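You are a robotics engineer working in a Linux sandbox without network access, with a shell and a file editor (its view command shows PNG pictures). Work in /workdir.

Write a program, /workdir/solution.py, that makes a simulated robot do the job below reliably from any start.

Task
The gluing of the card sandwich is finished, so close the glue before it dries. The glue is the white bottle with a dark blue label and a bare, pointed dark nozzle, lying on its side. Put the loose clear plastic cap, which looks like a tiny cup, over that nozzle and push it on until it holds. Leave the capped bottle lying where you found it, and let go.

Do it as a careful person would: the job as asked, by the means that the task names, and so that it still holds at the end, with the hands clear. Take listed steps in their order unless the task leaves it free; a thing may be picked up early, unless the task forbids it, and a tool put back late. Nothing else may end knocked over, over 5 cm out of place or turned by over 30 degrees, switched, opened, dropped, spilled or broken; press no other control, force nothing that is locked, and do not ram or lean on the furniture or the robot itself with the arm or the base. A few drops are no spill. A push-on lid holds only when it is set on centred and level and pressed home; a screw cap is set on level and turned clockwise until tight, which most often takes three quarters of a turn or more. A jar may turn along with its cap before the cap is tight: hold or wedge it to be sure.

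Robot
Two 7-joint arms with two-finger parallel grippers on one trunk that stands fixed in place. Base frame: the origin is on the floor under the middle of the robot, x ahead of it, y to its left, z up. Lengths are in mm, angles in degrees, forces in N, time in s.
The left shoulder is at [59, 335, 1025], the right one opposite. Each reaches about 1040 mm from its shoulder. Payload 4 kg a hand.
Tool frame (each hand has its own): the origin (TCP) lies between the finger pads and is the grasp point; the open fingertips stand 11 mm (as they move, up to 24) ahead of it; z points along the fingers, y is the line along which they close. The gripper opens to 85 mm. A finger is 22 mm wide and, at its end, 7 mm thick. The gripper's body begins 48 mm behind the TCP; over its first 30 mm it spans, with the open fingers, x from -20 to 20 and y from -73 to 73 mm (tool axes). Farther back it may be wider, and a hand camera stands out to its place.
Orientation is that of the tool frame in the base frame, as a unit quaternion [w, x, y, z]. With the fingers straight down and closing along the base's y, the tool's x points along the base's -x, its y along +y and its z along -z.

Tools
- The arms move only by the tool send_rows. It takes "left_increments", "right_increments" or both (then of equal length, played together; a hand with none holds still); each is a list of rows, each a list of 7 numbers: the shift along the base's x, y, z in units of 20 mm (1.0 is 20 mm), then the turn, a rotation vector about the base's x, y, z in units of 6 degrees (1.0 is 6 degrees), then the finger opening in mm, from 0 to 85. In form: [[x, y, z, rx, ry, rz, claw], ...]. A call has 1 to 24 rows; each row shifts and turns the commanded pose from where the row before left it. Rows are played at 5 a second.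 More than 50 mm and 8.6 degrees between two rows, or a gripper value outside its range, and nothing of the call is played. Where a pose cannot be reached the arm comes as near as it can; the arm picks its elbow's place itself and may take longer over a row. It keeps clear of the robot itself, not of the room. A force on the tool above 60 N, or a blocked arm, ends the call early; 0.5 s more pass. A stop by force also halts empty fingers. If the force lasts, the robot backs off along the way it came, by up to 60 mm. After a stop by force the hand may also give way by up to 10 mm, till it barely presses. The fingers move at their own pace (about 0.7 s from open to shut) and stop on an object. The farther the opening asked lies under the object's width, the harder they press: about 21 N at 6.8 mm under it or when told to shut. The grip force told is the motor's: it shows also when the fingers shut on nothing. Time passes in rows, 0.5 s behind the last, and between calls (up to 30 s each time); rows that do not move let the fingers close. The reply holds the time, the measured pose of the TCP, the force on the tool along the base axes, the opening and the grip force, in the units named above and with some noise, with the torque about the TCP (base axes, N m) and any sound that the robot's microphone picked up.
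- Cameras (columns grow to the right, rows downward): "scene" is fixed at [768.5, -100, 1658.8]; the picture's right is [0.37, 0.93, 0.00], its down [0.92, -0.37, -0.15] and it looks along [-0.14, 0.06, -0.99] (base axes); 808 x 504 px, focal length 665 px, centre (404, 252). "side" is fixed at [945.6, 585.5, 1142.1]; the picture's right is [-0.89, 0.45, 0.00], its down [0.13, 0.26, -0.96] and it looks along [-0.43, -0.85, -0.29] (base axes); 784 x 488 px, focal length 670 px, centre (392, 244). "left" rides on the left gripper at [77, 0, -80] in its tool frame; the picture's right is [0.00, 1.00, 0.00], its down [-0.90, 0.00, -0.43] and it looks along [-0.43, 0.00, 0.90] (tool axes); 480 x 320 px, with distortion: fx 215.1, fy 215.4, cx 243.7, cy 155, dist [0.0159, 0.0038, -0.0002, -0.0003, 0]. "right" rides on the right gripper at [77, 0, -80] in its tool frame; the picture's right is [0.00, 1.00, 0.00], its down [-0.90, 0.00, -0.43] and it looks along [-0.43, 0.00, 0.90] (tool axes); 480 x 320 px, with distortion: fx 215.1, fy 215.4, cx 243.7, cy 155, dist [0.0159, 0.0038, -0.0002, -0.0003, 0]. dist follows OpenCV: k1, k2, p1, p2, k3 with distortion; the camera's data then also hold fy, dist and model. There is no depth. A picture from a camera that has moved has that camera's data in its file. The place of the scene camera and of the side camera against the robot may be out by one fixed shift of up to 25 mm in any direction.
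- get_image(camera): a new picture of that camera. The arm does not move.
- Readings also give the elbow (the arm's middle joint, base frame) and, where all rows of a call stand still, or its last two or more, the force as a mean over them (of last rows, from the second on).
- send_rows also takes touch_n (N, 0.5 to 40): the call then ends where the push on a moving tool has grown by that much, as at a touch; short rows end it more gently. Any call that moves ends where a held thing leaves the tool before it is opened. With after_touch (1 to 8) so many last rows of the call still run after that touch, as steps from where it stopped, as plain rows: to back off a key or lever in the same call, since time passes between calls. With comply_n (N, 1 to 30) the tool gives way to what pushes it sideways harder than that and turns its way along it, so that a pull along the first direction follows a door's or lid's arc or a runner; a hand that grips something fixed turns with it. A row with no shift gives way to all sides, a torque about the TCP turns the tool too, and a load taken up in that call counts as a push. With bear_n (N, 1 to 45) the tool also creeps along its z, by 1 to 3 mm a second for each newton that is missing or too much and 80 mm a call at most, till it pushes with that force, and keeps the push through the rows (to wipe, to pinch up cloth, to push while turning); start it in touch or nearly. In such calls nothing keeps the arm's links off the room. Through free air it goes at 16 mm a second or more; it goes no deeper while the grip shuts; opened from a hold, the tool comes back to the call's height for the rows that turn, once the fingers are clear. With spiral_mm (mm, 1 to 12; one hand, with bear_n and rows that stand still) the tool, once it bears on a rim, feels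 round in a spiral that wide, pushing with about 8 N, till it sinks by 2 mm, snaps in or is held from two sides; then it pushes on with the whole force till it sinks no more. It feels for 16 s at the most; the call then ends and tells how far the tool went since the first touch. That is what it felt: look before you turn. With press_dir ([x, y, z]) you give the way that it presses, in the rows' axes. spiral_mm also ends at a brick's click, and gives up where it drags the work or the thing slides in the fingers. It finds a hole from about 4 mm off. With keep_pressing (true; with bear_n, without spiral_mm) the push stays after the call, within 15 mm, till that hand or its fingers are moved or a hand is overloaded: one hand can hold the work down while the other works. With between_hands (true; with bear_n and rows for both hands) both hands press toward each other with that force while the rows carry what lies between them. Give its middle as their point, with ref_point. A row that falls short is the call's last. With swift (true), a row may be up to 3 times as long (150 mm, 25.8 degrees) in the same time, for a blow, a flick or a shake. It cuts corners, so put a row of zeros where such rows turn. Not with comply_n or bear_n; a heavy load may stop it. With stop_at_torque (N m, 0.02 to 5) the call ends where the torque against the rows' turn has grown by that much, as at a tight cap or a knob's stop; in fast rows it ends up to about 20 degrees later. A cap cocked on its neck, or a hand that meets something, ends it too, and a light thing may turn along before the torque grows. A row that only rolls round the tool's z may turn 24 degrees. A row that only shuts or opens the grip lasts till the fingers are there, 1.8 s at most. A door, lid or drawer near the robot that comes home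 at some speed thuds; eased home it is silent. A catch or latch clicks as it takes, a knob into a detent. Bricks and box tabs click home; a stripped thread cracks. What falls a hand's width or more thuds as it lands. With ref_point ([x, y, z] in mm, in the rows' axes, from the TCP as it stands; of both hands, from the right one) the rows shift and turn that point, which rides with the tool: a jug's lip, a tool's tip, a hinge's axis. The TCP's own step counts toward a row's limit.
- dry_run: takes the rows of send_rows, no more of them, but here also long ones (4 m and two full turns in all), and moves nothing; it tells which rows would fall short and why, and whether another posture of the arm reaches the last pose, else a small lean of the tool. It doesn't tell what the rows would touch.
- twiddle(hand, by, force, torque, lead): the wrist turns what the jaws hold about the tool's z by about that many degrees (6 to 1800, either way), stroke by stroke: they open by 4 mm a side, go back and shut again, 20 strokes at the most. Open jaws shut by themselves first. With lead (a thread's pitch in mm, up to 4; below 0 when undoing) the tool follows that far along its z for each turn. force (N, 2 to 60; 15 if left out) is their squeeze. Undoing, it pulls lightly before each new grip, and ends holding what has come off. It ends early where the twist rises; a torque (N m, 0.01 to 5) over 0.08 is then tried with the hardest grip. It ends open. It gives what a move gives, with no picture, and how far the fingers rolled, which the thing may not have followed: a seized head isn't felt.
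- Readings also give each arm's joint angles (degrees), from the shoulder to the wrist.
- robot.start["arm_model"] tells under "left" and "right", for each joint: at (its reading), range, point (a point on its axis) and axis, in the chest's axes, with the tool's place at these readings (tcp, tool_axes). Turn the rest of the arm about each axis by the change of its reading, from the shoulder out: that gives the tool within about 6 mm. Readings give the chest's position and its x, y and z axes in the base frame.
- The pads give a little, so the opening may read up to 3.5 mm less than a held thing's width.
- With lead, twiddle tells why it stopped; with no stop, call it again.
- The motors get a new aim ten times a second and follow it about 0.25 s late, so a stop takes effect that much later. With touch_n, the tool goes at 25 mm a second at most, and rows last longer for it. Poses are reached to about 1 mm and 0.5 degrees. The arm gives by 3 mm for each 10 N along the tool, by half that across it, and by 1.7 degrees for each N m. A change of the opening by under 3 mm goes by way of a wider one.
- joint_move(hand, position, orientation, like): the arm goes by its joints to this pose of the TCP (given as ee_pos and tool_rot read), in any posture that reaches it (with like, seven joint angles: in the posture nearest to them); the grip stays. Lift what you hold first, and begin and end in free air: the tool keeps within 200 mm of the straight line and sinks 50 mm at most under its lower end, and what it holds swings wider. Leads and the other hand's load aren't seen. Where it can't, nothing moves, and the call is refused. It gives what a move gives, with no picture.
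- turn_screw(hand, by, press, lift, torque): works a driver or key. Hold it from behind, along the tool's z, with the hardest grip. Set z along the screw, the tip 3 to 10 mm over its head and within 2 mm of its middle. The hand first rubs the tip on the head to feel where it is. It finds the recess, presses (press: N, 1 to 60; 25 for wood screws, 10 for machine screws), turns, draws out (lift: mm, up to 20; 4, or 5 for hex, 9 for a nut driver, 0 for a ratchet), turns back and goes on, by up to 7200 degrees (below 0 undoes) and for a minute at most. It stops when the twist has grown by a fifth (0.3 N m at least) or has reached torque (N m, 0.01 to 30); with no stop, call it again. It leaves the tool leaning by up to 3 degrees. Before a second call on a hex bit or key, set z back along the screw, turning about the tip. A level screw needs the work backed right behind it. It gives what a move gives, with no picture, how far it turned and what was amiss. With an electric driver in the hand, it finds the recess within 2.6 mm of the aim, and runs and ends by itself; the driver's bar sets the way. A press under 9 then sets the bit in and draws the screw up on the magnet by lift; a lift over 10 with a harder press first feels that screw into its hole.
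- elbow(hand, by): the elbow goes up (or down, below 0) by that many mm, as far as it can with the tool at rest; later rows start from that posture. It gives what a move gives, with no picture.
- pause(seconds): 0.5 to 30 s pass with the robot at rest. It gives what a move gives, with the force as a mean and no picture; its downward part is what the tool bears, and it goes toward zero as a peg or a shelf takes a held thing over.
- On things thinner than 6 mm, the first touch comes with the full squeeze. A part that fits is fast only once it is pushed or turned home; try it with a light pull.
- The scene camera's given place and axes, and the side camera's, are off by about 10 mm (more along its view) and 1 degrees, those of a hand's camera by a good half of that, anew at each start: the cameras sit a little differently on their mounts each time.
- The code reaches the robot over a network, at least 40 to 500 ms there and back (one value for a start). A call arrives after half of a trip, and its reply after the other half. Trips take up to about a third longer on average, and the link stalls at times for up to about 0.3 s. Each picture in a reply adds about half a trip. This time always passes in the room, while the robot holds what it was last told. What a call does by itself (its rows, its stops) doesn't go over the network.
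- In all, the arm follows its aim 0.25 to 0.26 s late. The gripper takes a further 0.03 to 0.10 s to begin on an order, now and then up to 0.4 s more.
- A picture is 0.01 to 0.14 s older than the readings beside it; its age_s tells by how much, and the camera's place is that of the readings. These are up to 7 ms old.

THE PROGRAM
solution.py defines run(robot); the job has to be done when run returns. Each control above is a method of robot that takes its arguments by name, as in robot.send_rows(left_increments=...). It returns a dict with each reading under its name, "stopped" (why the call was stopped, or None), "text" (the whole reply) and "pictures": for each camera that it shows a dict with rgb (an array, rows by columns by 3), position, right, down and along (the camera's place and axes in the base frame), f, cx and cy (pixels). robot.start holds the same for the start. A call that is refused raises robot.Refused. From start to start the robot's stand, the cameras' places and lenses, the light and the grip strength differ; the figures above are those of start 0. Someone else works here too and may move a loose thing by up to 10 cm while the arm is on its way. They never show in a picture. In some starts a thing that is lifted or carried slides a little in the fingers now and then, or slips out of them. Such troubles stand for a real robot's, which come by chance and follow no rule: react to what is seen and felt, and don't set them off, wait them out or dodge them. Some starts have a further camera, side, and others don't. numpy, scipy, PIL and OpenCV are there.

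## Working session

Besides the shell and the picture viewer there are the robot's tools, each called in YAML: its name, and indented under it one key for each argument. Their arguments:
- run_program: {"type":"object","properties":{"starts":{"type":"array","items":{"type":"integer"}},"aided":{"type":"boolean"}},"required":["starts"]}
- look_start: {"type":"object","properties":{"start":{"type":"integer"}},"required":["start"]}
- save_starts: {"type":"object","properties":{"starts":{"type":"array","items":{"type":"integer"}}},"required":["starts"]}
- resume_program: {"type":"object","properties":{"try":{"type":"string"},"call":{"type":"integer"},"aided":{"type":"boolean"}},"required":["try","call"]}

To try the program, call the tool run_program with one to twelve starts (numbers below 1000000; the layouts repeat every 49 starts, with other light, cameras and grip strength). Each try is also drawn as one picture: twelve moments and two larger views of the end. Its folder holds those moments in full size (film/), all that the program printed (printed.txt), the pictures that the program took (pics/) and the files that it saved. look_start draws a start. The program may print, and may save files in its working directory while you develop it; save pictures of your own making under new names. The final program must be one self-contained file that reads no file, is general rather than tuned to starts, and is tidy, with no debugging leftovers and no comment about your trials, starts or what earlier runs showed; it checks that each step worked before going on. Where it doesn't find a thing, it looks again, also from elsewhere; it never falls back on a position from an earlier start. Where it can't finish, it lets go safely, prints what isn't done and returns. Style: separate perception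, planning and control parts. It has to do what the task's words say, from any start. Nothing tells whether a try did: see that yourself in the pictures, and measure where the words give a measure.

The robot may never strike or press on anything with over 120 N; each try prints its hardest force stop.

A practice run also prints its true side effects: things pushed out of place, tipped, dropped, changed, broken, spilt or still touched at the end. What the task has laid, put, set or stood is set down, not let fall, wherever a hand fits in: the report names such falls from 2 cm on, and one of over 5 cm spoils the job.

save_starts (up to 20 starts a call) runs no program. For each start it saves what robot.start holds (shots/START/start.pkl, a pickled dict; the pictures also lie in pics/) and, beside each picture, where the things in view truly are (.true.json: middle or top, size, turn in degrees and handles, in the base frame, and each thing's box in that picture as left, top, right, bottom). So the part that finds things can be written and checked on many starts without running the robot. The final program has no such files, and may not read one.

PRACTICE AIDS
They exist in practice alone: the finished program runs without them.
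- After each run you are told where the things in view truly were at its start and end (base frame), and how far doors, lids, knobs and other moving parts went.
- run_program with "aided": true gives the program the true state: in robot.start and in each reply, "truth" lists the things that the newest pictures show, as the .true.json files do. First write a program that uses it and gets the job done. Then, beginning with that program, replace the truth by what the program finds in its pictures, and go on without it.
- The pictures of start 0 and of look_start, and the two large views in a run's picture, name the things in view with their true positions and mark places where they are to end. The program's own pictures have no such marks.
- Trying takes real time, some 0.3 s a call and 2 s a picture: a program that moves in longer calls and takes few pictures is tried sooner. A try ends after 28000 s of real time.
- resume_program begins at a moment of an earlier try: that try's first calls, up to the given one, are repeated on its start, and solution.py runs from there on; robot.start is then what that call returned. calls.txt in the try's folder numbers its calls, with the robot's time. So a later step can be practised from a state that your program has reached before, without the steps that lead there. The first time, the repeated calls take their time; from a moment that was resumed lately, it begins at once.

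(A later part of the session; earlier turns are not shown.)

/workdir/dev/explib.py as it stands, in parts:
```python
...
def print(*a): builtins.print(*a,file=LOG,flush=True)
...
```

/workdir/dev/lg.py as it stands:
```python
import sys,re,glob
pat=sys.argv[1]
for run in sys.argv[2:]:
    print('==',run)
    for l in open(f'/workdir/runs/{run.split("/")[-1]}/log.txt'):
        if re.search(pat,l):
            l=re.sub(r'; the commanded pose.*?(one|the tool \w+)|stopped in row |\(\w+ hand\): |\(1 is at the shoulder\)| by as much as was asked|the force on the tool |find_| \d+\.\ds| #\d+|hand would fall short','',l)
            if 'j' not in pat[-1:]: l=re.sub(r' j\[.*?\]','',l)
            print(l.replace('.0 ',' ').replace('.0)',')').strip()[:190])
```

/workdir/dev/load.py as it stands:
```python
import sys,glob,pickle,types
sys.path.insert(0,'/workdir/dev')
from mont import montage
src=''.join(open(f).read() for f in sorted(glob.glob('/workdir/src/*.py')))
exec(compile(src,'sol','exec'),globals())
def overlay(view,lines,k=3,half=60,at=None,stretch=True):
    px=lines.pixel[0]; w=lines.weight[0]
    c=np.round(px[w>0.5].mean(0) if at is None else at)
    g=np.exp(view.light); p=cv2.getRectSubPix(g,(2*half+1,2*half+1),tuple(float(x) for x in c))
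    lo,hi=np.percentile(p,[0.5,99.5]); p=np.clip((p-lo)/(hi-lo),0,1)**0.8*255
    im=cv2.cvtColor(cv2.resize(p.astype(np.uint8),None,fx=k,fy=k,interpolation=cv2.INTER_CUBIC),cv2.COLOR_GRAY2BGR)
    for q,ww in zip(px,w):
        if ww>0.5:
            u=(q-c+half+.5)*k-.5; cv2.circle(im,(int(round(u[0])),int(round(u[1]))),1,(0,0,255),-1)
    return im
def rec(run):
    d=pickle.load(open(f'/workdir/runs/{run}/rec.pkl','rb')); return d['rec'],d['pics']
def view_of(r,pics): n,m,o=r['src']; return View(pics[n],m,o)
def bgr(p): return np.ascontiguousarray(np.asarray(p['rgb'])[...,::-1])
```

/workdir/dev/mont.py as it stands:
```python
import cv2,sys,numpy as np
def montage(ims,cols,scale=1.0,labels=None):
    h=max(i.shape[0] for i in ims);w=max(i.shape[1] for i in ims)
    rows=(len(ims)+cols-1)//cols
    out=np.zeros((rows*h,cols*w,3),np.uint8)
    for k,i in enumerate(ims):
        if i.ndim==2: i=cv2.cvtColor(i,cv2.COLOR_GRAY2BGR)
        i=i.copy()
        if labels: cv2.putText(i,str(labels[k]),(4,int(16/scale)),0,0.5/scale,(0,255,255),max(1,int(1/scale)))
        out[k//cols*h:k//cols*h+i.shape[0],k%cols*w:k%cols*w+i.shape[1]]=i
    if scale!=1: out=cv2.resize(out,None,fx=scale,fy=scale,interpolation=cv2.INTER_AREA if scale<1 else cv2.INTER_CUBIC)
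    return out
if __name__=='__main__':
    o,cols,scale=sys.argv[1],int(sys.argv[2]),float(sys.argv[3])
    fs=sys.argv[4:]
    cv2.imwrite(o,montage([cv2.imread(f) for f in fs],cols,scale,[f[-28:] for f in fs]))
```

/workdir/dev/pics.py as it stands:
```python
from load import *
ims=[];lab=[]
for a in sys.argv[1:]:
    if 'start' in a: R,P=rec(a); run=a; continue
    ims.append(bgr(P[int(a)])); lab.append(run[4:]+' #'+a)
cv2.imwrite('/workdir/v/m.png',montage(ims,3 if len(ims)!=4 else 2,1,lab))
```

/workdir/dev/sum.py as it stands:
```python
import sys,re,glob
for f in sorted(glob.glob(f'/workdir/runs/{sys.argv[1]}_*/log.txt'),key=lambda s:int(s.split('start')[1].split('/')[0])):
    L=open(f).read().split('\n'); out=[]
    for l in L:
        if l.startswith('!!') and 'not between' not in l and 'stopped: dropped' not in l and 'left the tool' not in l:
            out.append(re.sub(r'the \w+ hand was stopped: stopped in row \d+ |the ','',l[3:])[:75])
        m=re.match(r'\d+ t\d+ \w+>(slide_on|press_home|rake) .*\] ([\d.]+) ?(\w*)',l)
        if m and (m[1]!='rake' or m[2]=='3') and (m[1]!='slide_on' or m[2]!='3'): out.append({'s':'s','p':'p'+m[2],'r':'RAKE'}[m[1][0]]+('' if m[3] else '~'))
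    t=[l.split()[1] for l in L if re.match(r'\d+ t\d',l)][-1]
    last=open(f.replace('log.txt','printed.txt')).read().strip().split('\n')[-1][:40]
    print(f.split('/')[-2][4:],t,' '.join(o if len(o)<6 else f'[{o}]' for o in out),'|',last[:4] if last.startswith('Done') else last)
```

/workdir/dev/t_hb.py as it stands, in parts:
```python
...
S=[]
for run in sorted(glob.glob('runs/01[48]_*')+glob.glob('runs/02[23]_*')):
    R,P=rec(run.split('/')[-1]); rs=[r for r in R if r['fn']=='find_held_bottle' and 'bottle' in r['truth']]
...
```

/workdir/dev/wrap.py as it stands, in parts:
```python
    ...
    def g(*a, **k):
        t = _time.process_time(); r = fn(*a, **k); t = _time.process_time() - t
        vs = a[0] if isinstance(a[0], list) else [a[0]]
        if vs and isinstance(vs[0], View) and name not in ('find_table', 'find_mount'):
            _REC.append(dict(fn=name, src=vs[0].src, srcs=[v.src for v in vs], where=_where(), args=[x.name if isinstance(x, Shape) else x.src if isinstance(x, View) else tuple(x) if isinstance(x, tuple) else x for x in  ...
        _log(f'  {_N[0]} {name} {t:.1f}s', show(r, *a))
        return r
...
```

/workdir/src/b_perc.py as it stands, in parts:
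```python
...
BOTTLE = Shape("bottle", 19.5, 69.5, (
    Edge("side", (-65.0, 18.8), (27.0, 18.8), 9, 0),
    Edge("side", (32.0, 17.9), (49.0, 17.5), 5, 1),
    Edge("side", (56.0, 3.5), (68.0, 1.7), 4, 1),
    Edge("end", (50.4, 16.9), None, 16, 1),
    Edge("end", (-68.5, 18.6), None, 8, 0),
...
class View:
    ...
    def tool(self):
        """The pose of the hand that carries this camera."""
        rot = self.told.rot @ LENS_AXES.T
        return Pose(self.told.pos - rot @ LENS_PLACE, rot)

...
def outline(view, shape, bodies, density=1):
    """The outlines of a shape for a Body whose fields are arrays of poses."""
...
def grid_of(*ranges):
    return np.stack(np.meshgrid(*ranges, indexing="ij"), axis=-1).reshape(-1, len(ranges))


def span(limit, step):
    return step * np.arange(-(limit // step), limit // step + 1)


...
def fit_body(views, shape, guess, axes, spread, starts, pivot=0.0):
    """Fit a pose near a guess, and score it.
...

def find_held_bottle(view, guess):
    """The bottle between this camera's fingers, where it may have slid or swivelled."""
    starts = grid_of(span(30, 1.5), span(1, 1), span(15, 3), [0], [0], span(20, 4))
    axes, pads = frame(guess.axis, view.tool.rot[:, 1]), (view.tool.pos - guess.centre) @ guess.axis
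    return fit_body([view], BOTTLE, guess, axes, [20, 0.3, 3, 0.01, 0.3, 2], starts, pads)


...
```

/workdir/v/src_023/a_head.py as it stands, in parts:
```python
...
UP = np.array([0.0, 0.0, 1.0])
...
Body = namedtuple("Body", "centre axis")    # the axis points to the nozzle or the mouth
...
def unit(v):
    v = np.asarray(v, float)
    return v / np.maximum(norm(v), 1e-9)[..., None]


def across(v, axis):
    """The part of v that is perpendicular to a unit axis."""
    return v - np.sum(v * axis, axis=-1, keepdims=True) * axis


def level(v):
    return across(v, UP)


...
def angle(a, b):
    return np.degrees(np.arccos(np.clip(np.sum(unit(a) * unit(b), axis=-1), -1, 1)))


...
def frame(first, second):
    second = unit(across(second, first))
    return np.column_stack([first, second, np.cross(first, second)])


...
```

run_program:
  starts: [33,9,15,16,0,2,3,12]
  aided: true

```text
start 33: the program ran to its end; ended at 224 s after 129 calls; force stops 0; side effects: none; picture: runs/024_start33/film.png
truly, at the start (base frame, mm): glue bottle middle [841.0, -163.0, 779.0], turned 155.0 degrees
truly, at the end (base frame, mm): glue bottle middle [844.0, -160.0, 780.0], turned 157.0 degrees; clear glue cap middle [823.0, -209.0, 781.0], turned 157.0 degrees
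truly, parts that move: inner tile bottom flap turns from 180 (shut) to 0 (open) degrees: 12.1 at the start, 12.1 to 12.1 on the way, 12.1 at the end; inner tile right flap turns from 180 (shut) to 0 (open) degrees: 28.1 at the start, 28.1 to 28.1 on the way, 28.1 at the end; outer tile bottom flap turns from 180 (shut) to 0 (open) degrees: 10.1 at the start, 10.1 to 10.1 on the way, 10.1 at the end; inner tile left flap turns from 180 (shut) to 0 (open) degrees: 16.1 at the start, 16.1 to 16.1 on the way, 16.1 at the end; outer tile right flap turns from 180 (shut) to 0 (open) degrees: 14.1 at the start, 14.1 to 14.1 on the way, 14.1 at the end; outer tile left flap turns from 180 (shut) to 0 (open) degrees: 9.1 at the start, 9.1 to 9.1 on the way, 9.1 at the end; inner tile top flap turns from 180 (shut) to 0 (open) degrees: 34.1 at the start, 34.1 to 34.1 on the way, 34.1 at the end
Trouble: the cap sat badly between the fingers.
Done: the glue is closed and lies where it was found.

start 9: the program ran to its end; ended at 178 s after 98 calls; force stops 0; side effects: none; picture: runs/024_start9/film.png
truly, at the start (base frame, mm): glue bottle middle [841.0, -163.0, 779.0], turned 155.0 degrees; clear glue cap middle [870.0, 150.0, 779.0], turned -90.0 degrees
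truly, at the end (base frame, mm): glue bottle middle [845.0, -163.0, 780.0], turned 156.0 degrees; clear glue cap middle [823.0, -212.0, 781.0], turned 156.0 degrees
truly, parts that move: inner tile bottom flap turns from 180 (shut) to 0 (open) degrees: 12.1 at the start, 12.1 to 12.1 on the way, 12.1 at the end; inner tile right flap turns from 180 (shut) to 0 (open) degrees: 28.1 at the start, 28.1 to 28.1 on the way, 28.1 at the end; outer tile bottom flap turns from 180 (shut) to 0 (open) degrees: 10.1 at the start, 10.1 to 10.1 on the way, 10.1 at the end; inner tile left flap turns from 180 (shut) to 0 (open) degrees: 16.1 at the start, 16.1 to 16.1 on the way, 16.1 at the end; outer tile right flap turns from 180 (shut) to 0 (open) degrees: 14.1 at the start, 14.1 to 14.1 on the way, 14.1 at the end; outer tile left flap turns from 180 (shut) to 0 (open) degrees: 9.1 at the start, 9.1 to 9.1 on the way, 9.1 at the end; inner tile top flap turns from 180 (shut) to 0 (open) degrees: 34.1 at the start, 34.1 to 34.1 on the way, 34.1 at the end
Done: the glue is closed and lies where it was found.

start 15: the program ran to its end; ended at 177 s after 98 calls; force stops 0; side effects: none; picture: runs/024_start15/film.png
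truly, at the start (base frame, mm): glue bottle middle [841.0, -163.0, 779.0], turned 155.0 degrees; clear glue cap middle [870.0, 150.0, 779.0], turned -90.0 degrees
truly, at the end (base frame, mm): glue bottle middle [845.0, -164.0, 780.0], turned 155.0 degrees; clear glue cap middle [823.0, -213.0, 781.0], turned 155.0 degrees
truly, parts that move: inner tile bottom flap turns from 180 (shut) to 0 (open) degrees: 12.1 at the start, 12.1 to 12.1 on the way, 12.1 at the end; inner tile right flap turns from 180 (shut) to 0 (open) degrees: 28.1 at the start, 28.1 to 28.1 on the way, 28.1 at the end; outer tile bottom flap turns from 180 (shut) to 0 (open) degrees: 10.1 at the start, 10.1 to 10.1 on the way, 10.1 at the end; inner tile left flap turns from 180 (shut) to 0 (open) degrees: 16.1 at the start, 16.1 to 16.1 on the way, 16.1 at the end; outer tile right flap turns from 180 (shut) to 0 (open) degrees: 14.1 at the start, 14.1 to 14.1 on the way, 14.1 at the end; outer tile left flap turns from 180 (shut) to 0 (open) degrees: 9.1 at the start, 9.1 to 9.1 on the way, 9.1 at the end; inner tile top flap turns from 180 (shut) to 0 (open) degrees: 34.1 at the start, 34.1 to 34.1 on the way, 34.1 at the end
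Done: the glue is closed and lies where it was found.

start 16: the program ran to its end; ended at 184 s after 85 calls; force stops 0; side effects: none; picture: runs/024_start16/film.png
truly, at the start (base frame, mm): glue bottle middle [741.0, -163.0, 779.0], turned 155.0 degrees; clear glue cap middle [770.0, 150.0, 779.0], turned -90.0 degrees
truly, at the end (base frame, mm): glue bottle middle [750.0, -166.0, 780.0], turned 157.0 degrees; clear glue cap middle [730.0, -215.0, 781.0], turned 157.0 degrees
truly, parts that move: inner tile bottom flap turns from 180 (shut) to 0 (open) degrees: 12.1 at the start, 12.1 to 12.1 on the way, 12.1 at the end; inner tile right flap turns from 180 (shut) to 0 (open) degrees: 28.1 at the start, 28.1 to 28.1 on the way, 28.1 at the end; outer tile bottom flap turns from 180 (shut) to 0 (open) degrees: 10.1 at the start, 10.1 to 10.1 on the way, 10.1 at the end; inner tile left flap turns from 180 (shut) to 0 (open) degrees: 16.1 at the start, 16.1 to 16.1 on the way, 16.1 at the end; outer tile right flap turns from 180 (shut) to 0 (open) degrees: 14.1 at the start, 14.1 to 14.1 on the way, 14.1 at the end; outer tile left flap turns from 180 (shut) to 0 (open) degrees: 9.1 at the start, 9.1 to 9.1 on the way, 9.1 at the end; inner tile top flap turns from 180 (shut) to 0 (open) degrees: 34.1 at the start, 34.1 to 34.1 on the way, 34.1 at the end
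Done: the glue is closed and lies where it was found.

start 0: the program ran to its end; ended at 235 s after 126 calls; force stops 0; side effects: none; picture: runs/024_start0/film.png
truly, at the start (base frame, mm): glue bottle middle [791.0, -213.0, 779.0], turned 155.0 degrees; clear glue cap middle [820.0, 100.0, 779.0], turned -90.0 degrees
truly, at the end (base frame, mm): glue bottle middle [796.0, -215.0, 780.0], turned 157.0 degrees; clear glue cap middle [775.0, -264.0, 781.0], turned 157.0 degrees
truly, parts that move: inner tile bottom flap turns from 180 (shut) to 0 (open) degrees: 12.1 at the start, 12.1 to 12.1 on the way, 12.1 at the end; inner tile right flap turns from 180 (shut) to 0 (open) degrees: 28.1 at the start, 28.1 to 28.1 on the way, 28.1 at the end; outer tile bottom flap turns from 180 (shut) to 0 (open) degrees: 10.1 at the start, 10.1 to 10.1 on the way, 10.1 at the end; inner tile left flap turns from 180 (shut) to 0 (open) degrees: 16.1 at the start, 16.1 to 16.1 on the way, 16.1 at the end; outer tile right flap turns from 180 (shut) to 0 (open) degrees: 14.1 at the start, 14.1 to 14.1 on the way, 14.1 at the end; outer tile left flap turns from 180 (shut) to 0 (open) degrees: 9.1 at the start, 9.1 to 9.1 on the way, 9.1 at the end; inner tile top flap turns from 180 (shut) to 0 (open) degrees: 34.1 at the start, 34.1 to 34.1 on the way, 34.1 at the end; outer tile top flap turns from 180 (shut) to 0 (open) degrees: 30.1 at the start, 30.1 to 30.1 on the way, 30.1 at the end
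Trouble: the bottle is not between the fingers.
Done: the glue is closed and lies where it was found.

start 2: the program ran to its end; ended at 228 s after 111 calls; force stops 0; side effects: none; picture: runs/024_start2/film.png
truly, at the start (base frame, mm): glue bottle middle [791.0, -113.0, 779.0], turned 155.0 degrees; clear glue cap middle [820.0, 200.0, 779.0], turned -90.0 degrees
truly, at the end (base frame, mm): glue bottle middle [794.0, -108.0, 780.0], turned -24.0 degrees; clear glue cap middle [774.0, -157.0, 781.0], turned 157.0 degrees
truly, parts that move: inner tile bottom flap turns from 180 (shut) to 0 (open) degrees: 12.1 at the start, 12.1 to 12.1 on the way, 12.1 at the end; inner tile right flap turns from 180 (shut) to 0 (open) degrees: 28.1 at the start, 28.1 to 28.1 on the way, 28.1 at the end; outer tile bottom flap turns from 180 (shut) to 0 (open) degrees: 10.1 at the start, 10.1 to 10.1 on the way, 10.1 at the end; inner tile left flap turns from 180 (shut) to 0 (open) degrees: 16.1 at the start, 16.1 to 16.1 on the way, 16.1 at the end; outer tile right flap turns from 180 (shut) to 0 (open) degrees: 14.1 at the start, 14.1 to 14.1 on the way, 14.1 at the end; inner tile top flap turns from 180 (shut) to 0 (open) degrees: 34.1 at the start, 34.1 to 34.1 on the way, 34.1 at the end; outer tile top flap turns from 180 (shut) to 0 (open) degrees: 30.1 at the start, 30.1 to 30.1 on the way, 30.1 at the end
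Done: the glue is closed and lies where it was found.

start 3: the program ran to its end; ended at 170 s after 94 calls; force stops 0; side effects: none; picture: runs/024_start3/film.png
truly, at the start (base frame, mm): glue bottle middle [841.0, -163.0, 779.0], turned 155.0 degrees; clear glue cap middle [870.0, 150.0, 779.0], turned -90.0 degrees
truly, at the end (base frame, mm): glue bottle middle [842.0, -165.0, 780.0], turned 155.0 degrees; clear glue cap middle [819.0, -213.0, 781.0], turned 155.0 degrees
truly, parts that move: inner tile bottom flap turns from 180 (shut) to 0 (open) degrees: 12.1 at the start, 12.1 to 12.1 on the way, 12.1 at the end; inner tile right flap turns from 180 (shut) to 0 (open) degrees: 28.1 at the start, 28.1 to 28.1 on the way, 28.1 at the end; outer tile bottom flap turns from 180 (shut) to 0 (open) degrees: 10.1 at the start, 10.1 to 10.1 on the way, 10.1 at the end; inner tile left flap turns from 180 (shut) to 0 (open) degrees: 16.1 at the start, 16.1 to 16.1 on the way, 16.1 at the end; outer tile right flap turns from 180 (shut) to 0 (open) degrees: 14.1 at the start, 14.1 to 14.1 on the way, 14.1 at the end; outer tile left flap turns from 180 (shut) to 0 (open) degrees: 9.1 at the start, 9.1 to 9.1 on the way, 9.1 at the end; inner tile top flap turns from 180 (shut) to 0 (open) degrees: 34.1 at the start, 34.1 to 34.1 on the way, 34.1 at the end
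Done: the glue is closed and lies where it was found.

start 12: the program ran to its end; ended at 184 s after 86 calls; force stops 0; side effects: none; picture: runs/024_start12/film.png
truly, at the start (base frame, mm): glue bottle middle [791.0, -213.0, 779.0], turned 155.0 degrees; clear glue cap middle [820.0, 100.0, 779.0], turned -90.0 degrees
truly, at the end (base frame, mm): glue bottle middle [802.0, -216.0, 780.0], turned 159.0 degrees; clear glue cap middle [783.0, -265.0, 781.0], turned 159.0 degrees
truly, parts that move: inner tile bottom flap turns from 180 (shut) to 0 (open) degrees: 12.1 at the start, 12.1 to 12.1 on the way, 12.1 at the end; inner tile right flap turns from 180 (shut) to 0 (open) degrees: 28.1 at the start, 28.1 to 28.1 on the way, 28.1 at the end; outer tile bottom flap turns from 180 (shut) to 0 (open) degrees: 10.1 at the start, 10.1 to 10.1 on the way, 10.1 at the end; inner tile left flap turns from 180 (shut) to 0 (open) degrees: 16.1 at the start, 16.1 to 16.1 on the way, 16.1 at the end; outer tile right flap turns from 180 (shut) to 0 (open) degrees: 14.1 at the start, 14.1 to 14.1 on the way, 14.1 at the end; outer tile left flap turns from 180 (shut) to 0 (open) degrees: 9.1 at the start, 9.1 to 9.1 on the way, 9.1 at the end; inner tile top flap turns from 180 (shut) to 0 (open) degrees: 34.1 at the start, 34.1 to 34.1 on the way, 34.1 at the end
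Done: the glue is closed and lies where it was found.
```

```bash
cd /workdir; python dev/sum.py 024; python dev/lg.py 'held_bottle|plan_grasps' runs/024_* | cut -c1-130
```

```text
start0 t232 s p13 p3 | Done
start2 t225 s p13 p3 | Done
start3 t167 s p13 p18 p3 | Done
start9 t175 s s p13 p18 p3 | Done
start12 t181 s p13 p18 p3 | Done
start15 t174 s s p13 p18 p3 | Done
start16 t181 s p13 p18 p3 | Done
start33 t221 [bring_together>inspect_cap cap sat badly between fingers] s p13 p18 p3 | Done
== runs/024_start0
14 plan_grasps 0.5 o64 z(0.6 -0.2 -0.8) (-1.3 0 13.5) h180 p50
20 plan_grasps 4.2 o64 z(0.3 0.1 -0.9) (-16.4 0 12.6) h180 p-15
64 plan_grasps 4.5 o64 z(0.4 0 -0.9) (-16.9 0 14.8) h180 p-8
92 held_bottle (800.9 -135.7 799.1) h88 p4 0.64 slid(-1.5 -0.2 -2.4) 4.6 T(800 -135 799) y-27 t86
106 held_bottle (802.8 -150.5 797.7) h87 p3 0.61 slid(-2.6 0.1 -0.4) 0.2 T(802 -149 798) y-23 t87
== runs/024_start12
16 plan_grasps 0.5 o64 z(0.6 -0.2 -0.8) (-1.3 0 13.5) h180 p50
22 plan_grasps 4.6 o64 z(0.4 -0 -0.9) (-15.7 0 7.5) h180 p-22
28 plan_grasps 6.1 o64 z(0.4 0.1 -0.9) (-15.7 0 10.5) h180 p-22
53 held_bottle (799.7 -136.5 800.9) h99 p5 0.64 slid(-1.5 -0.1 -2.1) 2.7 T(800 -136 801) y7 t85
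69 held_bottle (811.1 -168.7 794.9) h95 p-1 0.59 slid(1.4 0.4 -4) 3.8 T(810 -170 797) y5 t95
== runs/024_start15
16 plan_grasps 0.5 o64 z(0.6 -0.2 -0.8) (-1.3 0 13.5) h180 p50
22 plan_grasps 5.3 o64 z(0.4 0.1 -0.9) (-16.4 0 12.6) h180 p-15
55 held_bottle (851.2 -84.4 802) h110 p8 0.55 slid(-0.7 -0.3 -0.6) 0.2 T(850 -83 802) y12 t82
74 held_bottle (864.6 -121.2 795) h102 p-3 0.62 slid(-1.7 0.5 -3.7) 10.3 T(864 -121 795) y15 t93
== runs/024_start16
15 plan_grasps 0.5 o64 z(0.6 -0.2 -0.8) (-1.3 0 13.5) h180 p50
21 plan_grasps 2 o64 z(0.1 0.2 -1) (-16.4 0 6.6) h180 p-15
47 held_bottle (749.7 -84.7 798.4) h99 p6 0.39 slid(-1.8 -0.2 -4) 1.3 T(750 -84 799) y8 t84
63 held_bottle (759.4 -118.8 791.2) h96 p3 0.36 slid(1.4 0.7 -0.5) 1.1 T(759 -119 792) y5 t88
== runs/024_start2
15 plan_grasps 0.5 o64 z(0.6 -0.1 -0.8) (-1.3 0 13.5) h180 p50
21 plan_grasps 5.8 o64 z(0.3 0.2 -0.9) (-17 0 17) h180 p0
27 plan_grasps 8.7 o64 z(0.3 0.2 -0.9) (-16.9 0 19.2) h180 p8
53 held_bottle (794.1 -36.9 811.6) h87 p-1 0.48 slid(-4 -0.1 8.3) 9.8 T(798 -31 803) y153 t82
56 held_bottle (801.3 1.8 801.2) h88 p1 0.53 slid(31 -0.2 -6.3) 7.3 T(803 -22 795) y141 t77
59 held_bottle (800.5 -43.7 793.3) h89 p7 0.61 slid(-13.3 -0.4 -7.9) 1.2 T(800 -54 791) y145 t80
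76 held_bottle (803.9 -57.4 791.6) h88 p6 0.60 slid(12.6 -0.3 -1.5) 0.6 T(804 -68 790) y149 t82
88 plan_grasps 3.9 o64 z(0.1 0.2 -1) (-16.9 0 11.8) h180 p-8
== runs/024_start3
16 plan_grasps 0.5 o64 z(0.6 -0.2 -0.8) (-1.3 0 13.5) h180 p50
22 plan_grasps 5.2 o64 z(0.4 0.1 -0.9) (-16.4 0 12.6) h180 p-15
54 held_bottle (807 -83.5 801.2) h109 p7 0.42 slid(-0.2 0.1 -0.4) 1.3 T(808 -83 801) y13 t82
70 held_bottle (819 -113.8 795.8) h106 p5 0.49 slid(0.8 0.2 -0.8) 0.8 T(819 -113 796) y12 t84
== runs/024_start33
15 plan_grasps 0.5 o64 z(0.6 -0.2 -0.8) (-1.3 0 13.5) h180 p50
21 plan_grasps 5 o64 z(0.3 0.1 -0.9) (-16.4 0 12.6) h180 p-15
60 plan_grasps 0.5 o64 z(0.6 -0.1 -0.8) (-1.3 0 13.5) h180 p50
89 held_bottle (846.4 -83.5 803.7) h109 p7 0.50 slid(0.5 -0.1 1.1) 1.6 T(847 -82 803) y13 t82
105 held_bottle (857.2 -117.6 799.2) h105 p3 0.57 slid(-1.7 0.1 -1.1) 1.4 T(858 -116 799) y13 t86
== runs/024_start9
16 plan_grasps 0.5 o64 z(0.6 -0.2 -0.8) (-1.3 0 13.5) h180 p50
22 plan_grasps 5.1 o64 z(0.4 0.1 -0.9) (-16.4 0 12.6) h180 p-15
55 held_bottle (849.2 -84.5 802.1) h109 p7 0.41 slid(-0.5 -0.3 -0.4) 0.7 T(849 -84 802) y12 t82
74 held_bottle (860.9 -118.5 795.9) h105 p4 0.53 slid(-0.7 0.1 -0.6) 2.1 T(861 -118 796) y11 t86
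```

```bash
cd /workdir && python dev/lg.py '.' runs/024_start2 | grep -v ' dry ' | sed -n 18,90p | cut -c1-170; python dev/pics.py 024_start2 53 56 59 76
```

```text
14 t61 search>examine L n9 (742.4 213.8 840.2) F(0.1 0.2 0.3) ask85 w85.2 g0 og0.1
15 mount (2.8 0.8 4.2 0 0.1 0.1)
15 resting cap (820.7 200 780.5) h9 p-90 0.77 next 0.45 0.43 T(820 200 779) y-90 t0
15 plan_grasps 0.5 o64 z(0.6 -0.1 -0.8) (-1.3 0 13.5) h180 p50
17 t66 reach_over>hover_over L n4 (772.8 208.4 840.7) F(-1 1.2 -0.9) ask85 w85.2 g0 og0
18 mount (2.8 0.8 4.2 0 0.1 0.1)
18 resting cap (820.7 200 781.7) h8 p-90 0.69 next 0.35 0.35 T(820 200 779) y-90 t0
19 t70 fetch_cap>take L n3 (773.1 208.8 840.3) F(-0.5 0.3 0.8) ask64 w64.4 g0.1 og0.1
20 t74 fetch_cap>take L n18 (813 201.1 793.9) F(-0.4 0.3 -0.2) ask64 w64.4 g0 og0 4
21 t76 fetch_cap>take L n3 (812.9 201.1 794) F(0.7 0.3 -0.2) ask32 w39.7 g21.6 og0.1
21 plan_grasps 5.8 o64 z(0.3 0.2 -0.9) (-17 0 17) h180 p0
23 t81 reach_over>hover_over R n22 (824.2 -156.7 843.4) F(-0.5 -0.5 0.3) ask85 w85.2 g0 og21.6
24 mount (3.7 4 4.9 0 0.2 0.3)
24 resting bottle (870.5 -176 779.6) h-32 p-0 0.40 next 0.22 0.21 T(871 -175 780) y58 t90
26 t89 search>examine R n22 (780.1 -171.4 841.9) F(0 0.3 -0.8) ask85 w85.2 g0 og21.8
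27 mount (3.6 4.1 4.8 0.1 0.3 0.3)
27 resting bottle (870.4 -174.7 780.1) h-32 p-0 0.45 next 0.30 0.24 T(871 -175 780) y58 t90
27 plan_grasps 8.7 o64 z(0.3 0.2 -0.9) (-16.9 0 19.2) h180 p8
29 t99 reach_over>hover_over R n24 (830.7 -181 844.2) F(0.1 -0.1 -0.8) ask85 w85.2 g0 og21.2
30 t100 reach_over>hover_over R n4 (836.8 -182.8 843.6) F(0.1 -0.3 -0.4) ask85 w85.2 g0 og21.5
31 resting bottle (870.3 -175.2 780.1) h-32 p-0 0.47 next 0.25 0.23 T(871 -175 780) y58 t90
32 t103 fetch_bottle>take R n3 (836.8 -182.4 844) F(-0.5 -0.8 -0.3) ask64 w63.8 g0 og21.8
33 t107 fetch_bottle>take R n15 (851.6 -168.9 795.6) F(-0.9 -0.2 -0.1) ask64 w64.6 g0.2 og21.6 4
34 t108 fetch_bottle>take R n3 (851.5 -169.1 796.5) F(-0.2 -0.2 -0.5) ask37.3 w39.3 g3.4 og22
36 t110 fetch_bottle>take R n3 (851.5 -169 796.5) F(0.7 -0.1 0.7) ask37 w39.3 g3.5 og21.6
38 t113 fetch_bottle>take R n3 (851.5 -169 796.5) F(0.2 -0.4 -0.1) ask36.6 w39.3 g5.7 og21.5
39 plan_meetings 2.8 (798.1 -30.8 802.9) h90 p8 zb(0.3 0.3 -0.9) zc(0.5 -0.7 -0.6)
46 t117 bring_together>inspect_cap L n12 (791 173 820.7) F(0.2 0.3 -0.1) ask32 w39.7 g21.8 og6.7
47 held_cap (799.7 162.6 810.5) h-90 p-32 0.85 slid(2.7 0.2 -0.1) 0.7 T(798 163 811) y-36 t58
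51 t124 join>bring_together R n24 (789.5 -57.9 815.9) F(-0.3 -0.4 -0.5) ask36.6 w39.3 g6.5 og21.1
52 t124 join>bring_together R n2 (791.9 -53 817.2) F(0.8 0 -0.4) ask36.6 w39.3 g6.4 og20.9
53 held_bottle (794.1 -36.9 811.6) h87 p-1 0.48 slid(-4 -0.1 8.3) 9.8 T(798 -31 803) y153 t82
55 t126 join>bring_together R n3 (797.3 -46.4 805.7) F(-0.6 0.5 -0.3) ask36.6 w39.3 g6.4 og21.5
56 held_bottle (801.3 1.8 801.2) h88 p1 0.53 slid(31 -0.2 -6.3) 7.3 T(803 -22 795) y141 t77
58 t129 join>bring_together R n5 (796 -80.4 800.7) F(0.2 -0.1 -0.1) ask36.6 w39.3 g5.9 og21.2
59 held_bottle (800.5 -43.7 793.3) h89 p7 0.61 slid(-13.3 -0.4 -7.9) 1.2 T(800 -54 791) y145 t80
62 t135 join>bring_together L n24 (793.1 132.4 817.6) F(-0.2 1.1 -0.3) ask32 w39.7 g21.4 og6.2
63 t140 join>bring_together L n24 (796.2 90.9 815.5) F(0.1 -0.2 0) ask32 w39.7 g21.7 og6.6
64 t142 join>bring_together L n4 (795.8 86.6 815.4) F(-0.2 0 0.3) ask32 w39.7 g21.6 og6.3
65 track_held_cap 0.91 slid(0 0 0) 0.0
65 collar (800.8 -53 792.2) h89 p7 0.76 moved(-9.4 0.7 -0.3) T(801 -54 791) y146 t80 C(801 73 809) y-5 t83
66 t145 join>slide_on L n13 (795.3 39 809.1) F(-0.9 0.1 -0.3) ask32 w39.7 g21.9 og6.4 3
67 track_held_cap 0.83 slid(0 0 0) 0.0
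67 collar (800.4 -55.8 792.2) h89 p7 0.79 moved(-2.8 0.3 -0.4) T(801 -54 791) y146 t80 C(800 26 802) y-6 t83
68 t150 join>slide_on L n22 (794.5 14.5 806.7) F(-0.6 0.8 0.7) ask32 w39.7 g21.4 og6.5 2.5 19 changed
69 t151 join R n3 (795.9 -81.5 800.3) F(0 0 -0.5) ask33.3 w39.3 g21.3 og21.5
70 t153 join>press_home L n12 (798.6 -4.6 804.1) F(-0.4 -0.2 -1.4) ask32 w39.7 g21.1 og21 13 10 changed snap
71 t155 join>press_home L n17 (798.7 -3 804) F(-0.4 -1.1 -0.4) ask32 w39.7 g20.9 og21.4 3 4 changed
72 t156 join L n3 (799.6 -2.7 804.2) F(-0.8 -0.4 -0.3) ask56 w55.9 g0.2 og21.5
73 t162 join L n24 (801.3 87.2 813.1) F(0.8 0.5 -0.1) ask56 w55.9 g0 og21.6
74 t164 join>draw_back L n9 (750.2 163.2 872.8) F(0.2 0.4 0.3) ask56 w55.9 g0 og22
75 t165 join>draw_back L n3 (750.2 163.1 872.8) F(-0.6 -0.2 0.3) ask85 w84.9 g0 og21.3
76 held_bottle (803.9 -57.4 791.6) h88 p6 0.60 slid(12.6 -0.3 -1.5) 0.6 T(804 -68 790) y149 t82
78 t172 put_back>set_down R n24 (713.8 -101.5 803.6) F(-0.3 -0.6 -1.5) ask33.3 w39.3 g21 og0.2
79 t173 put_back>set_down R n5 (698.7 -102.6 804.9) F(-0.3 0 -1.6) ask33.3 w39.3 g21.4 og0.1
80 t175 put_back>set_down R n20 (698.1 -103 796.2) F(0.8 0.1 -1.7) ask33.3 w39.3 g21.3 og0 2 8 changed
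81 t176 put_back>set_down R n2 (699.4 -102.9 797.8) F(0.2 0 -1.7) ask33.3 w39.3 g21.3 og0
82 t178 set_down>draw_back R n3 (699.3 -101.8 797.5) F(0.3 -0.7 0.7) ask50 w50.6 g0.2 og0
83 t179 set_down>draw_back R n6 (670.2 -84.7 858.8) F(-0.9 0.5 -0.5) ask50 w50.6 g0 og0.1
84 t181 set_down>draw_back R n3 (670.3 -84.8 858.7) F(0 0.2 -1) ask85 w85.3 g0.1 og0
86 t186 search>examine R n24 (647.2 -154.8 839.2) F(0.5 -0.2 0.4) ask85 w85.3 g0 og0.1
87 t187 search>examine R n1 (647.3 -154.6 839.4) F(0 -0.5 0.1) ask85 w85.3 g0 og0.1
88 resting bottle (719.9 -115 780.5) h-51 p-0 0.60 next 0.34 0.25 T(721 -115 780) y37 t90
88 plan_grasps 3.9 o64 z(0.1 0.2 -1) (-16.9 0 11.8) h180 p-8
90 t194 reach_over>hover_over R n24 (704.3 -113.6 841.4) F(-0.5 0.8 -0.1) ask85 w85.3 g0.1 og0
91 t195 reach_over>hover_over R n1 (704.8 -113.7 842) F(-0.1 1.4 -0.7) ask85 w85.3 g0.1 og0.1
92 resting bottle (719.5 -115.4 780.8) h-52 p0 0.56 next 0.27 0.24 T(721 -115 780) y37 t90
93 t198 fetch_bottle>take R n3 (704.7 -113.7 842) F(0.8 -0.3 0.2) ask64 w64.5 g0 og0.1
94 t201 fetch_bottle>take R n14 (708.4 -106 794.3) F(-0.3 0.2 0.6) ask64 w64.5 g0.1 og0.1 4
95 t202 fetch_bottle>take R n3 (708.5 -105.9 794.7) F(0.2 0 -0.5) ask32 w38.9 g21.5 og0
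97 t206 put_back>set_down R n14 (792.5 -90.3 804.3) F(-0.1 -0.1 -2.2) ask32 w38.9 g21.4 og0.1
98 t208 put_back>set_down R n20 (792 -90.1 794.4) F(0.9 0.5 0.1) ask32 w38.9 g21.3 og0 2 9 changed
99 t209 put_back>set_down R n2 (791.9 -90.2 794.7) F(0.1 -0.2 -1.2) ask32 w38.9 g21.4 og0.1
```

View /workdir/v/m.png

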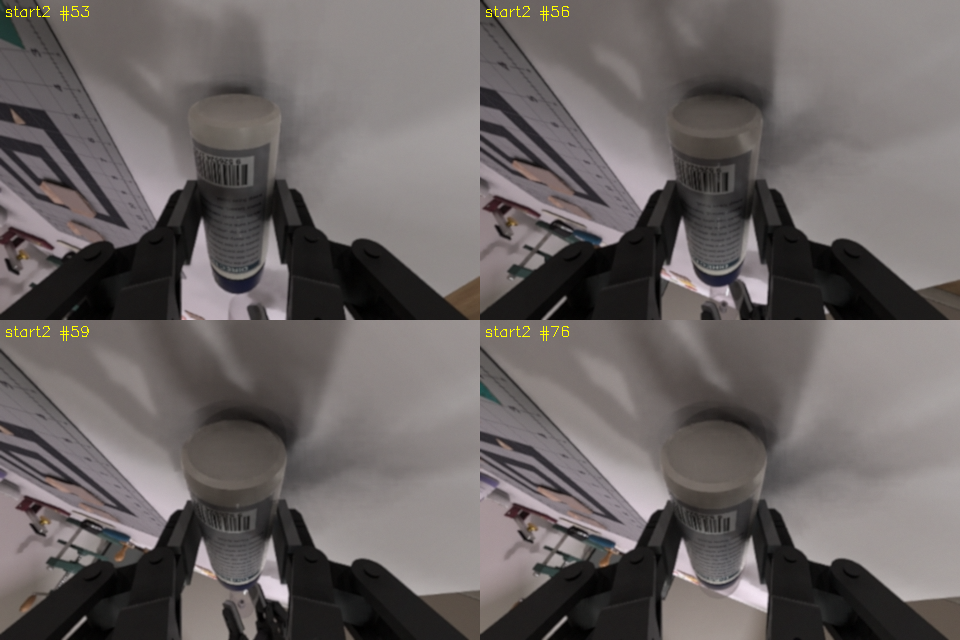

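```bash
cd /workdir && cat dev/load.py && cat > dev/t_hb2.py <<'E'
from load import *
np.set_printoptions(precision=1,suppress=True,linewidth=160)
R,P=rec('024_start2'); rs=[r for r in R if r['fn']=='find_held_bottle']
ims=[]
for r in rs[:3:2]:
    v=view_of(r,P); g=Body(*r['args'][0]); t=r['truth']['bottle']
    h=unit(level(g.axis)); p=np.radians(90-t['tilt'])
    ax=unit(across(h*np.cos(p)+UP*np.sin(p), v.tool.rot[:,1]))
    tb=Body(np.array(t['centre'],float),ax)
    b,s=find_held_bottle(v,g)
    b2,s2=fit_body([v],BOTTLE,tb,frame(tb.axis,v.tool.rot[:,1]),[2,1,1,.01,.3,1],grid_of(span(1,1),span(1,1),span(1,1),[0],[0],[0]))
    print(s,s2,b2.centre-tb.centre)
    for body in (b,b2):
        im=np.exp(v.light); im=np.uint8(255*(im-im.min())/(im.max()-im.min()))
        im=cv2.cvtColor(cv2.resize(im,None,fx=3,fy=3,interpolation=cv2.INTER_CUBIC),cv2.COLOR_GRAY2BGR)
        o=outline(v,BOTTLE,body,3)
        for px,w in zip(o.pixel[0],o.weight[0]):
            if w>0.5: cv2.circle(im,tuple(np.int32((px+.5)*3)),1,(0,0,255),-1)
        ims.append(im[240:930,510:900])
cv2.imwrite('v/m.png',np.hstack(ims))
E
OMP_NUM_THREADS=1 python dev/t_hb2.py
```

```text
import sys,glob,pickle,types
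sys.path.insert(0,'/workdir/dev')
from mont import montage
src=''.join(open(f).read() for f in sorted(glob.glob('/workdir/src/*.py')))
exec(compile(src,'sol','exec'),globals())
def overlay(view,lines,k=3,half=60,at=None,stretch=True):
    px=lines.pixel[0]; w=lines.weight[0]
    c=np.round(px[w>0.5].mean(0) if at is None else at)
    g=np.exp(view.light); p=cv2.getRectSubPix(g,(2*half+1,2*half+1),tuple(float(x) for x in c))
    lo,hi=np.percentile(p,[0.5,99.5]); p=np.clip((p-lo)/(hi-lo),0,1)**0.8*255
    im=cv2.cvtColor(cv2.resize(p.astype(np.uint8),None,fx=k,fy=k,interpolation=cv2.INTER_CUBIC),cv2.COLOR_GRAY2BGR)
    for q,ww in zip(px,w):
        if ww>0.5:
            u=(q-c+half+.5)*k-.5; cv2.circle(im,(int(round(u[0])),int(round(u[1]))),1,(0,0,255),-1)
    return im
def rec(run):
    d=pickle.load(open(f'/workdir/runs/{run}/rec.pkl','rb')); return d['rec'],d['pics']
def view_of(r,pics): n,m,o=r['src']; return View(pics[n],m,o)
def bgr(p): return np.ascontiguousarray(np.asarray(p['rgb'])[...,::-1])
0.4769149209047928 0.5673732108886187 [-0.5 -0.3  0. ]
0.6111624451009556 0.5959779998802341 [0.8 0.6 0.3]
```

View /workdir/v/m.png

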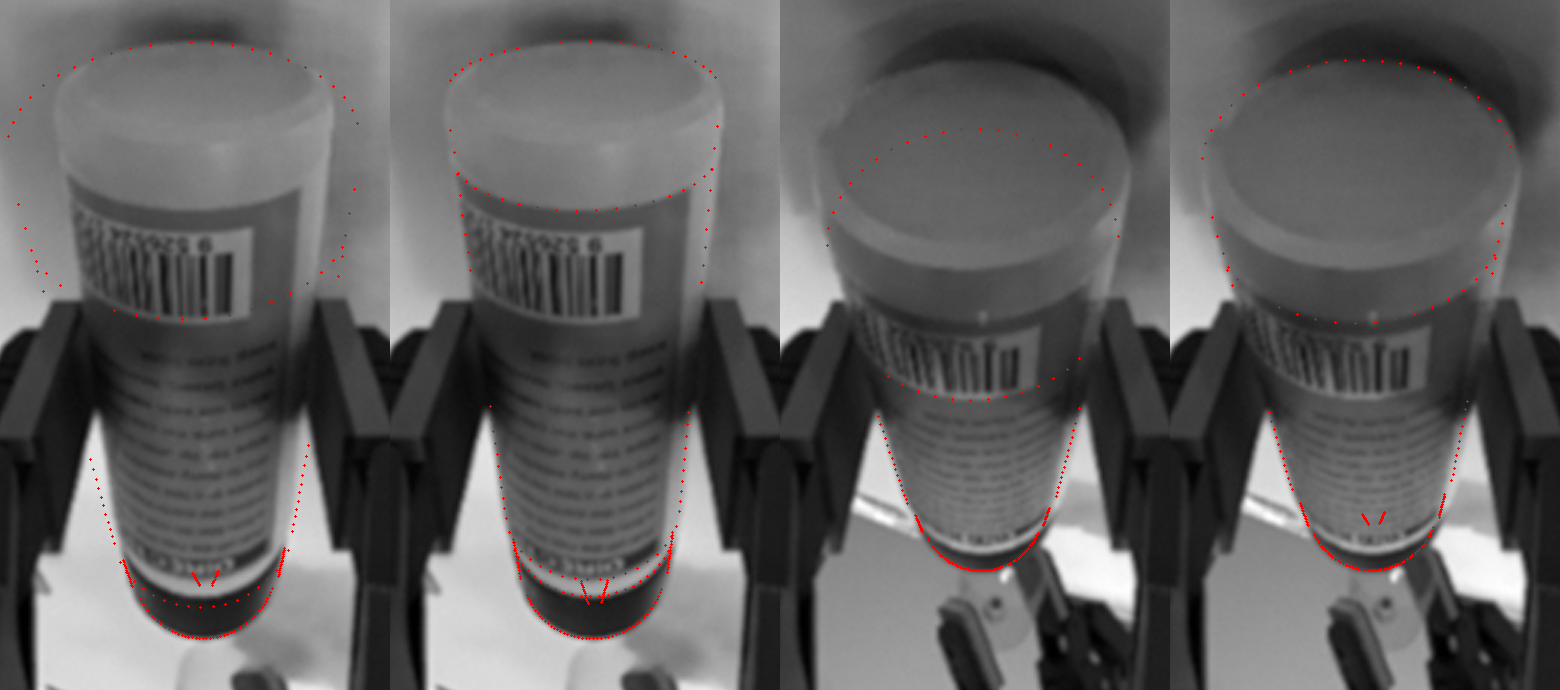

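```bash
cd /workdir && cat > dev/t_hb3.py <<'E'
from load import *
import time
np.set_printoptions(precision=1,suppress=True,linewidth=160)
S=[]
for run in sorted(glob.glob('runs/01[48]_*')+glob.glob('runs/02[2-9]_*')):
    try: R,P=rec(run.split('/')[-1])
    except Exception: continue
    rs=[r for r in R if r['fn']=='find_held_bottle' and 'bottle' in r['truth'] and r['truth']['bottle']['n']==r['src'][0]]
    for r in rs: S.append((view_of(r,P),Body(*r['args'][0]),r['truth']['bottle'],run[5:],r['src'][0]))
def shape_with(pts): return BOTTLE._replace(edges=tuple(e._replace(points=p) for e,p in zip(BOTTLE.edges,pts) if p))
def fit(view,guess,shape,sp,multi,fine=False):
    axes, pads = frame(guess.axis, view.tool.rot[:, 1]), (view.tool.pos - guess.centre) @ guess.axis
    if multi:
        fits=[fit_body([view], shape, guess, axes, sp, grid_of(span(30, 1.5), span(1, 1), [s], [0], [0], span(20, 2)), pads) for s in np.arange(-12,4,3.)]
        return max(fits,key=lambda f:f.score)
    starts = grid_of(span(30, 1.5), span(1, 1), np.arange(-12,4,1.5 if fine else 3), [0], [0], span(20, 2 if fine else 4))
    return fit_body([view], shape, guess, axes, sp, starts, pads)
sp=[20, 0.3, 3, 0.01, 0.3, 2]
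V={'old':lambda v,g:fit(v,g,BOTTLE,sp,0),
   'base':lambda v,g:fit(v,g,shape_with([12,3,0,10,20,5,5,14]),sp,0),
   'basefine':lambda v,g:fit(v,g,shape_with([12,3,0,10,20,5,5,14]),sp,0,1),
   'basemulti':lambda v,g:fit(v,g,shape_with([12,3,0,10,20,5,5,14]),sp,1),
   'dup':lambda v,g:fit(v,g,BOTTLE._replace(edges=BOTTLE.edges+2*tuple(e for e in BOTTLE.edges if e.start[0]<0)),sp,0,1),
}
print(len(S))
for name in sys.argv[1:]:
    E=[];t0=time.process_time();bad=[]
    for v,g,t,run,n in S:
        if run=='024_start2': g=g._replace(centre=np.array(t['centre'],float)+[0,2,2])
        b,s=V[name](v,g)
        e=[*((b.centre-t['centre'])@frame(g.axis,UP)),angle(b.axis,UP)-t['tilt'],s*100]; E.append(e)
        if abs(e[0])>3 or abs(e[1])>3 or abs(e[3])>3: bad.append((run,n,np.array(e)))
    print(name,f'{(time.process_time()-t0)/len(S):.2f}s',*np.percentile(E,[0,5,50,95,100],axis=0).T[[0,1,3,4]])
    for x in bad: print('   ',*x)
E
export OMP_NUM_THREADS=1; python dev/t_hb3.py old base basefine dup > /tmp/a.txt & OMP_NUM_THREADS=1 python dev/t_hb3.py basemulti; wait; cat /tmp/a.txt
```

```text
104
basemulti 0.71s [-12.2  -1.4  -0.5   0.4   3.2] [-6.7 -1.   0.   1.1 21.7] [-10.7  -2.6  -0.1   0.8   1. ] [21.  55.4 64.3 69.9 73.9]
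    018_start15 192 [ 3.2 -6.7  4.9 -6.7 48.3]
    023_start33 163 [-12.2  21.7  -9.6 -10.7  21. ]
104
old 0.33s [-15.2  -2.7  -0.6   0.7  35.8] [-9.4 -3.9 -0.1  1.1 15.7] [-6.1 -2.8  0.   1.2 11.2] [15.5 31.  50.5 68.5 73.1]
    014_start10 63 [-2.3 -6.6  1.1  5.5 25.2]
    018_start1 47 [-4.3 -3.9  0.3  7.2 41.5]
    018_start1 76 [-0.  -9.4  0.6 -0.2 34.3]
    018_start10 43 [-9.8 -1.3  0.6  0.9 30.2]
    018_start15 173 [-0.5 -8.   6.9  0.1 41.3]
    018_start15 176 [-15.2   1.   -0.6  -5.2  31.5]
    018_start15 192 [ 2.5 -5.8  4.5 -6.1 52.9]
    018_start9 53 [-3.3 -3.9  6.1 -2.8 31. ]
    018_start9 89 [-2.8 -4.5  5.3 -3.2 31.1]
    023_start33 163 [-5.5 15.7 -7.1 -1.6 15.5]
    024_start12 69 [ 1.1 -2.1  1.3 -4.2 59.2]
    024_start2 53 [24.9 -1.4  1.  10.5 50.4]
    024_start2 56 [35.8 -0.5  1.2 11.2 47.3]
base 0.32s [-3.3 -1.5 -0.4  1.6 19.4] [-8.1 -1.7 -0.   1.5 10.2] [-6.8 -3.1 -0.1  0.9  1.1] [19.6 51.2 62.9 69.8 73.1]
    018_start15 192 [19.4 -8.1  6.2 -3.2 39.3]
    023_start28 38 [ 2.7  1.4 -0.3 -6.8 55.4]
    023_start31 54 [ 3.6 -4.6  1.8 -6.6 50. ]
    023_start33 163 [-3.3 10.2 -6.3 -3.6 19.6]
    024_start12 69 [ 1.1 -2.2  1.3 -4.4 58.2]
    024_start2 76 [ 5.6 -3.5  1.8 -5.7 51.2]
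basefine 0.96s [-3.3 -1.5 -0.5  0.7 19.4] [-8.1 -1.2  0.   0.9 10.2] [-4.4 -2.7 -0.1  0.9  1.2] [19.6 54.2 63.8 69.9 73.8]
    018_start15 192 [19.4 -8.1  6.2 -3.2 39.3]
    023_start33 163 [-3.3 10.2 -6.3 -3.6 19.6]
    024_start12 69 [ 1.1 -2.2  1.3 -4.4 58.2]
dup 1.25s [-3.2 -1.6 -0.5  9.  36.6] [-9.2 -2.2  0.   1.4  9.7] [-8.2 -3.5 -0.   1.5 11.2] [23.2 48.3 62.3 70.3 74.2]
    018_start1 76 [ 3.2 -5.5 -0.2 -4.8 63.6]
    018_start15 176 [10.  -7.2  5.9 -3.8 42.9]
    018_start15 192 [18.9 -9.2  7.3 -2.2 48. ]
    022_start18 233 [30.3 -5.2  1.2 -8.2 50.1]
    022_start18 259 [29.1 -4.2  0.4 -8.1 46.5]
    023_start31 40 [-3.1  2.2 -0.3  1.8 56.3]
    023_start32 67 [ 1.4  0.1  0.2 -3.6 51.1]
    023_start33 163 [-3.2  9.7 -6.  -0.4 23.2]
    023_start35 90 [12.3 -2.3  0.4 -6.1 44.4]
    024_start2 56 [36.6 -0.7  1.5 11.2 42.8]
```

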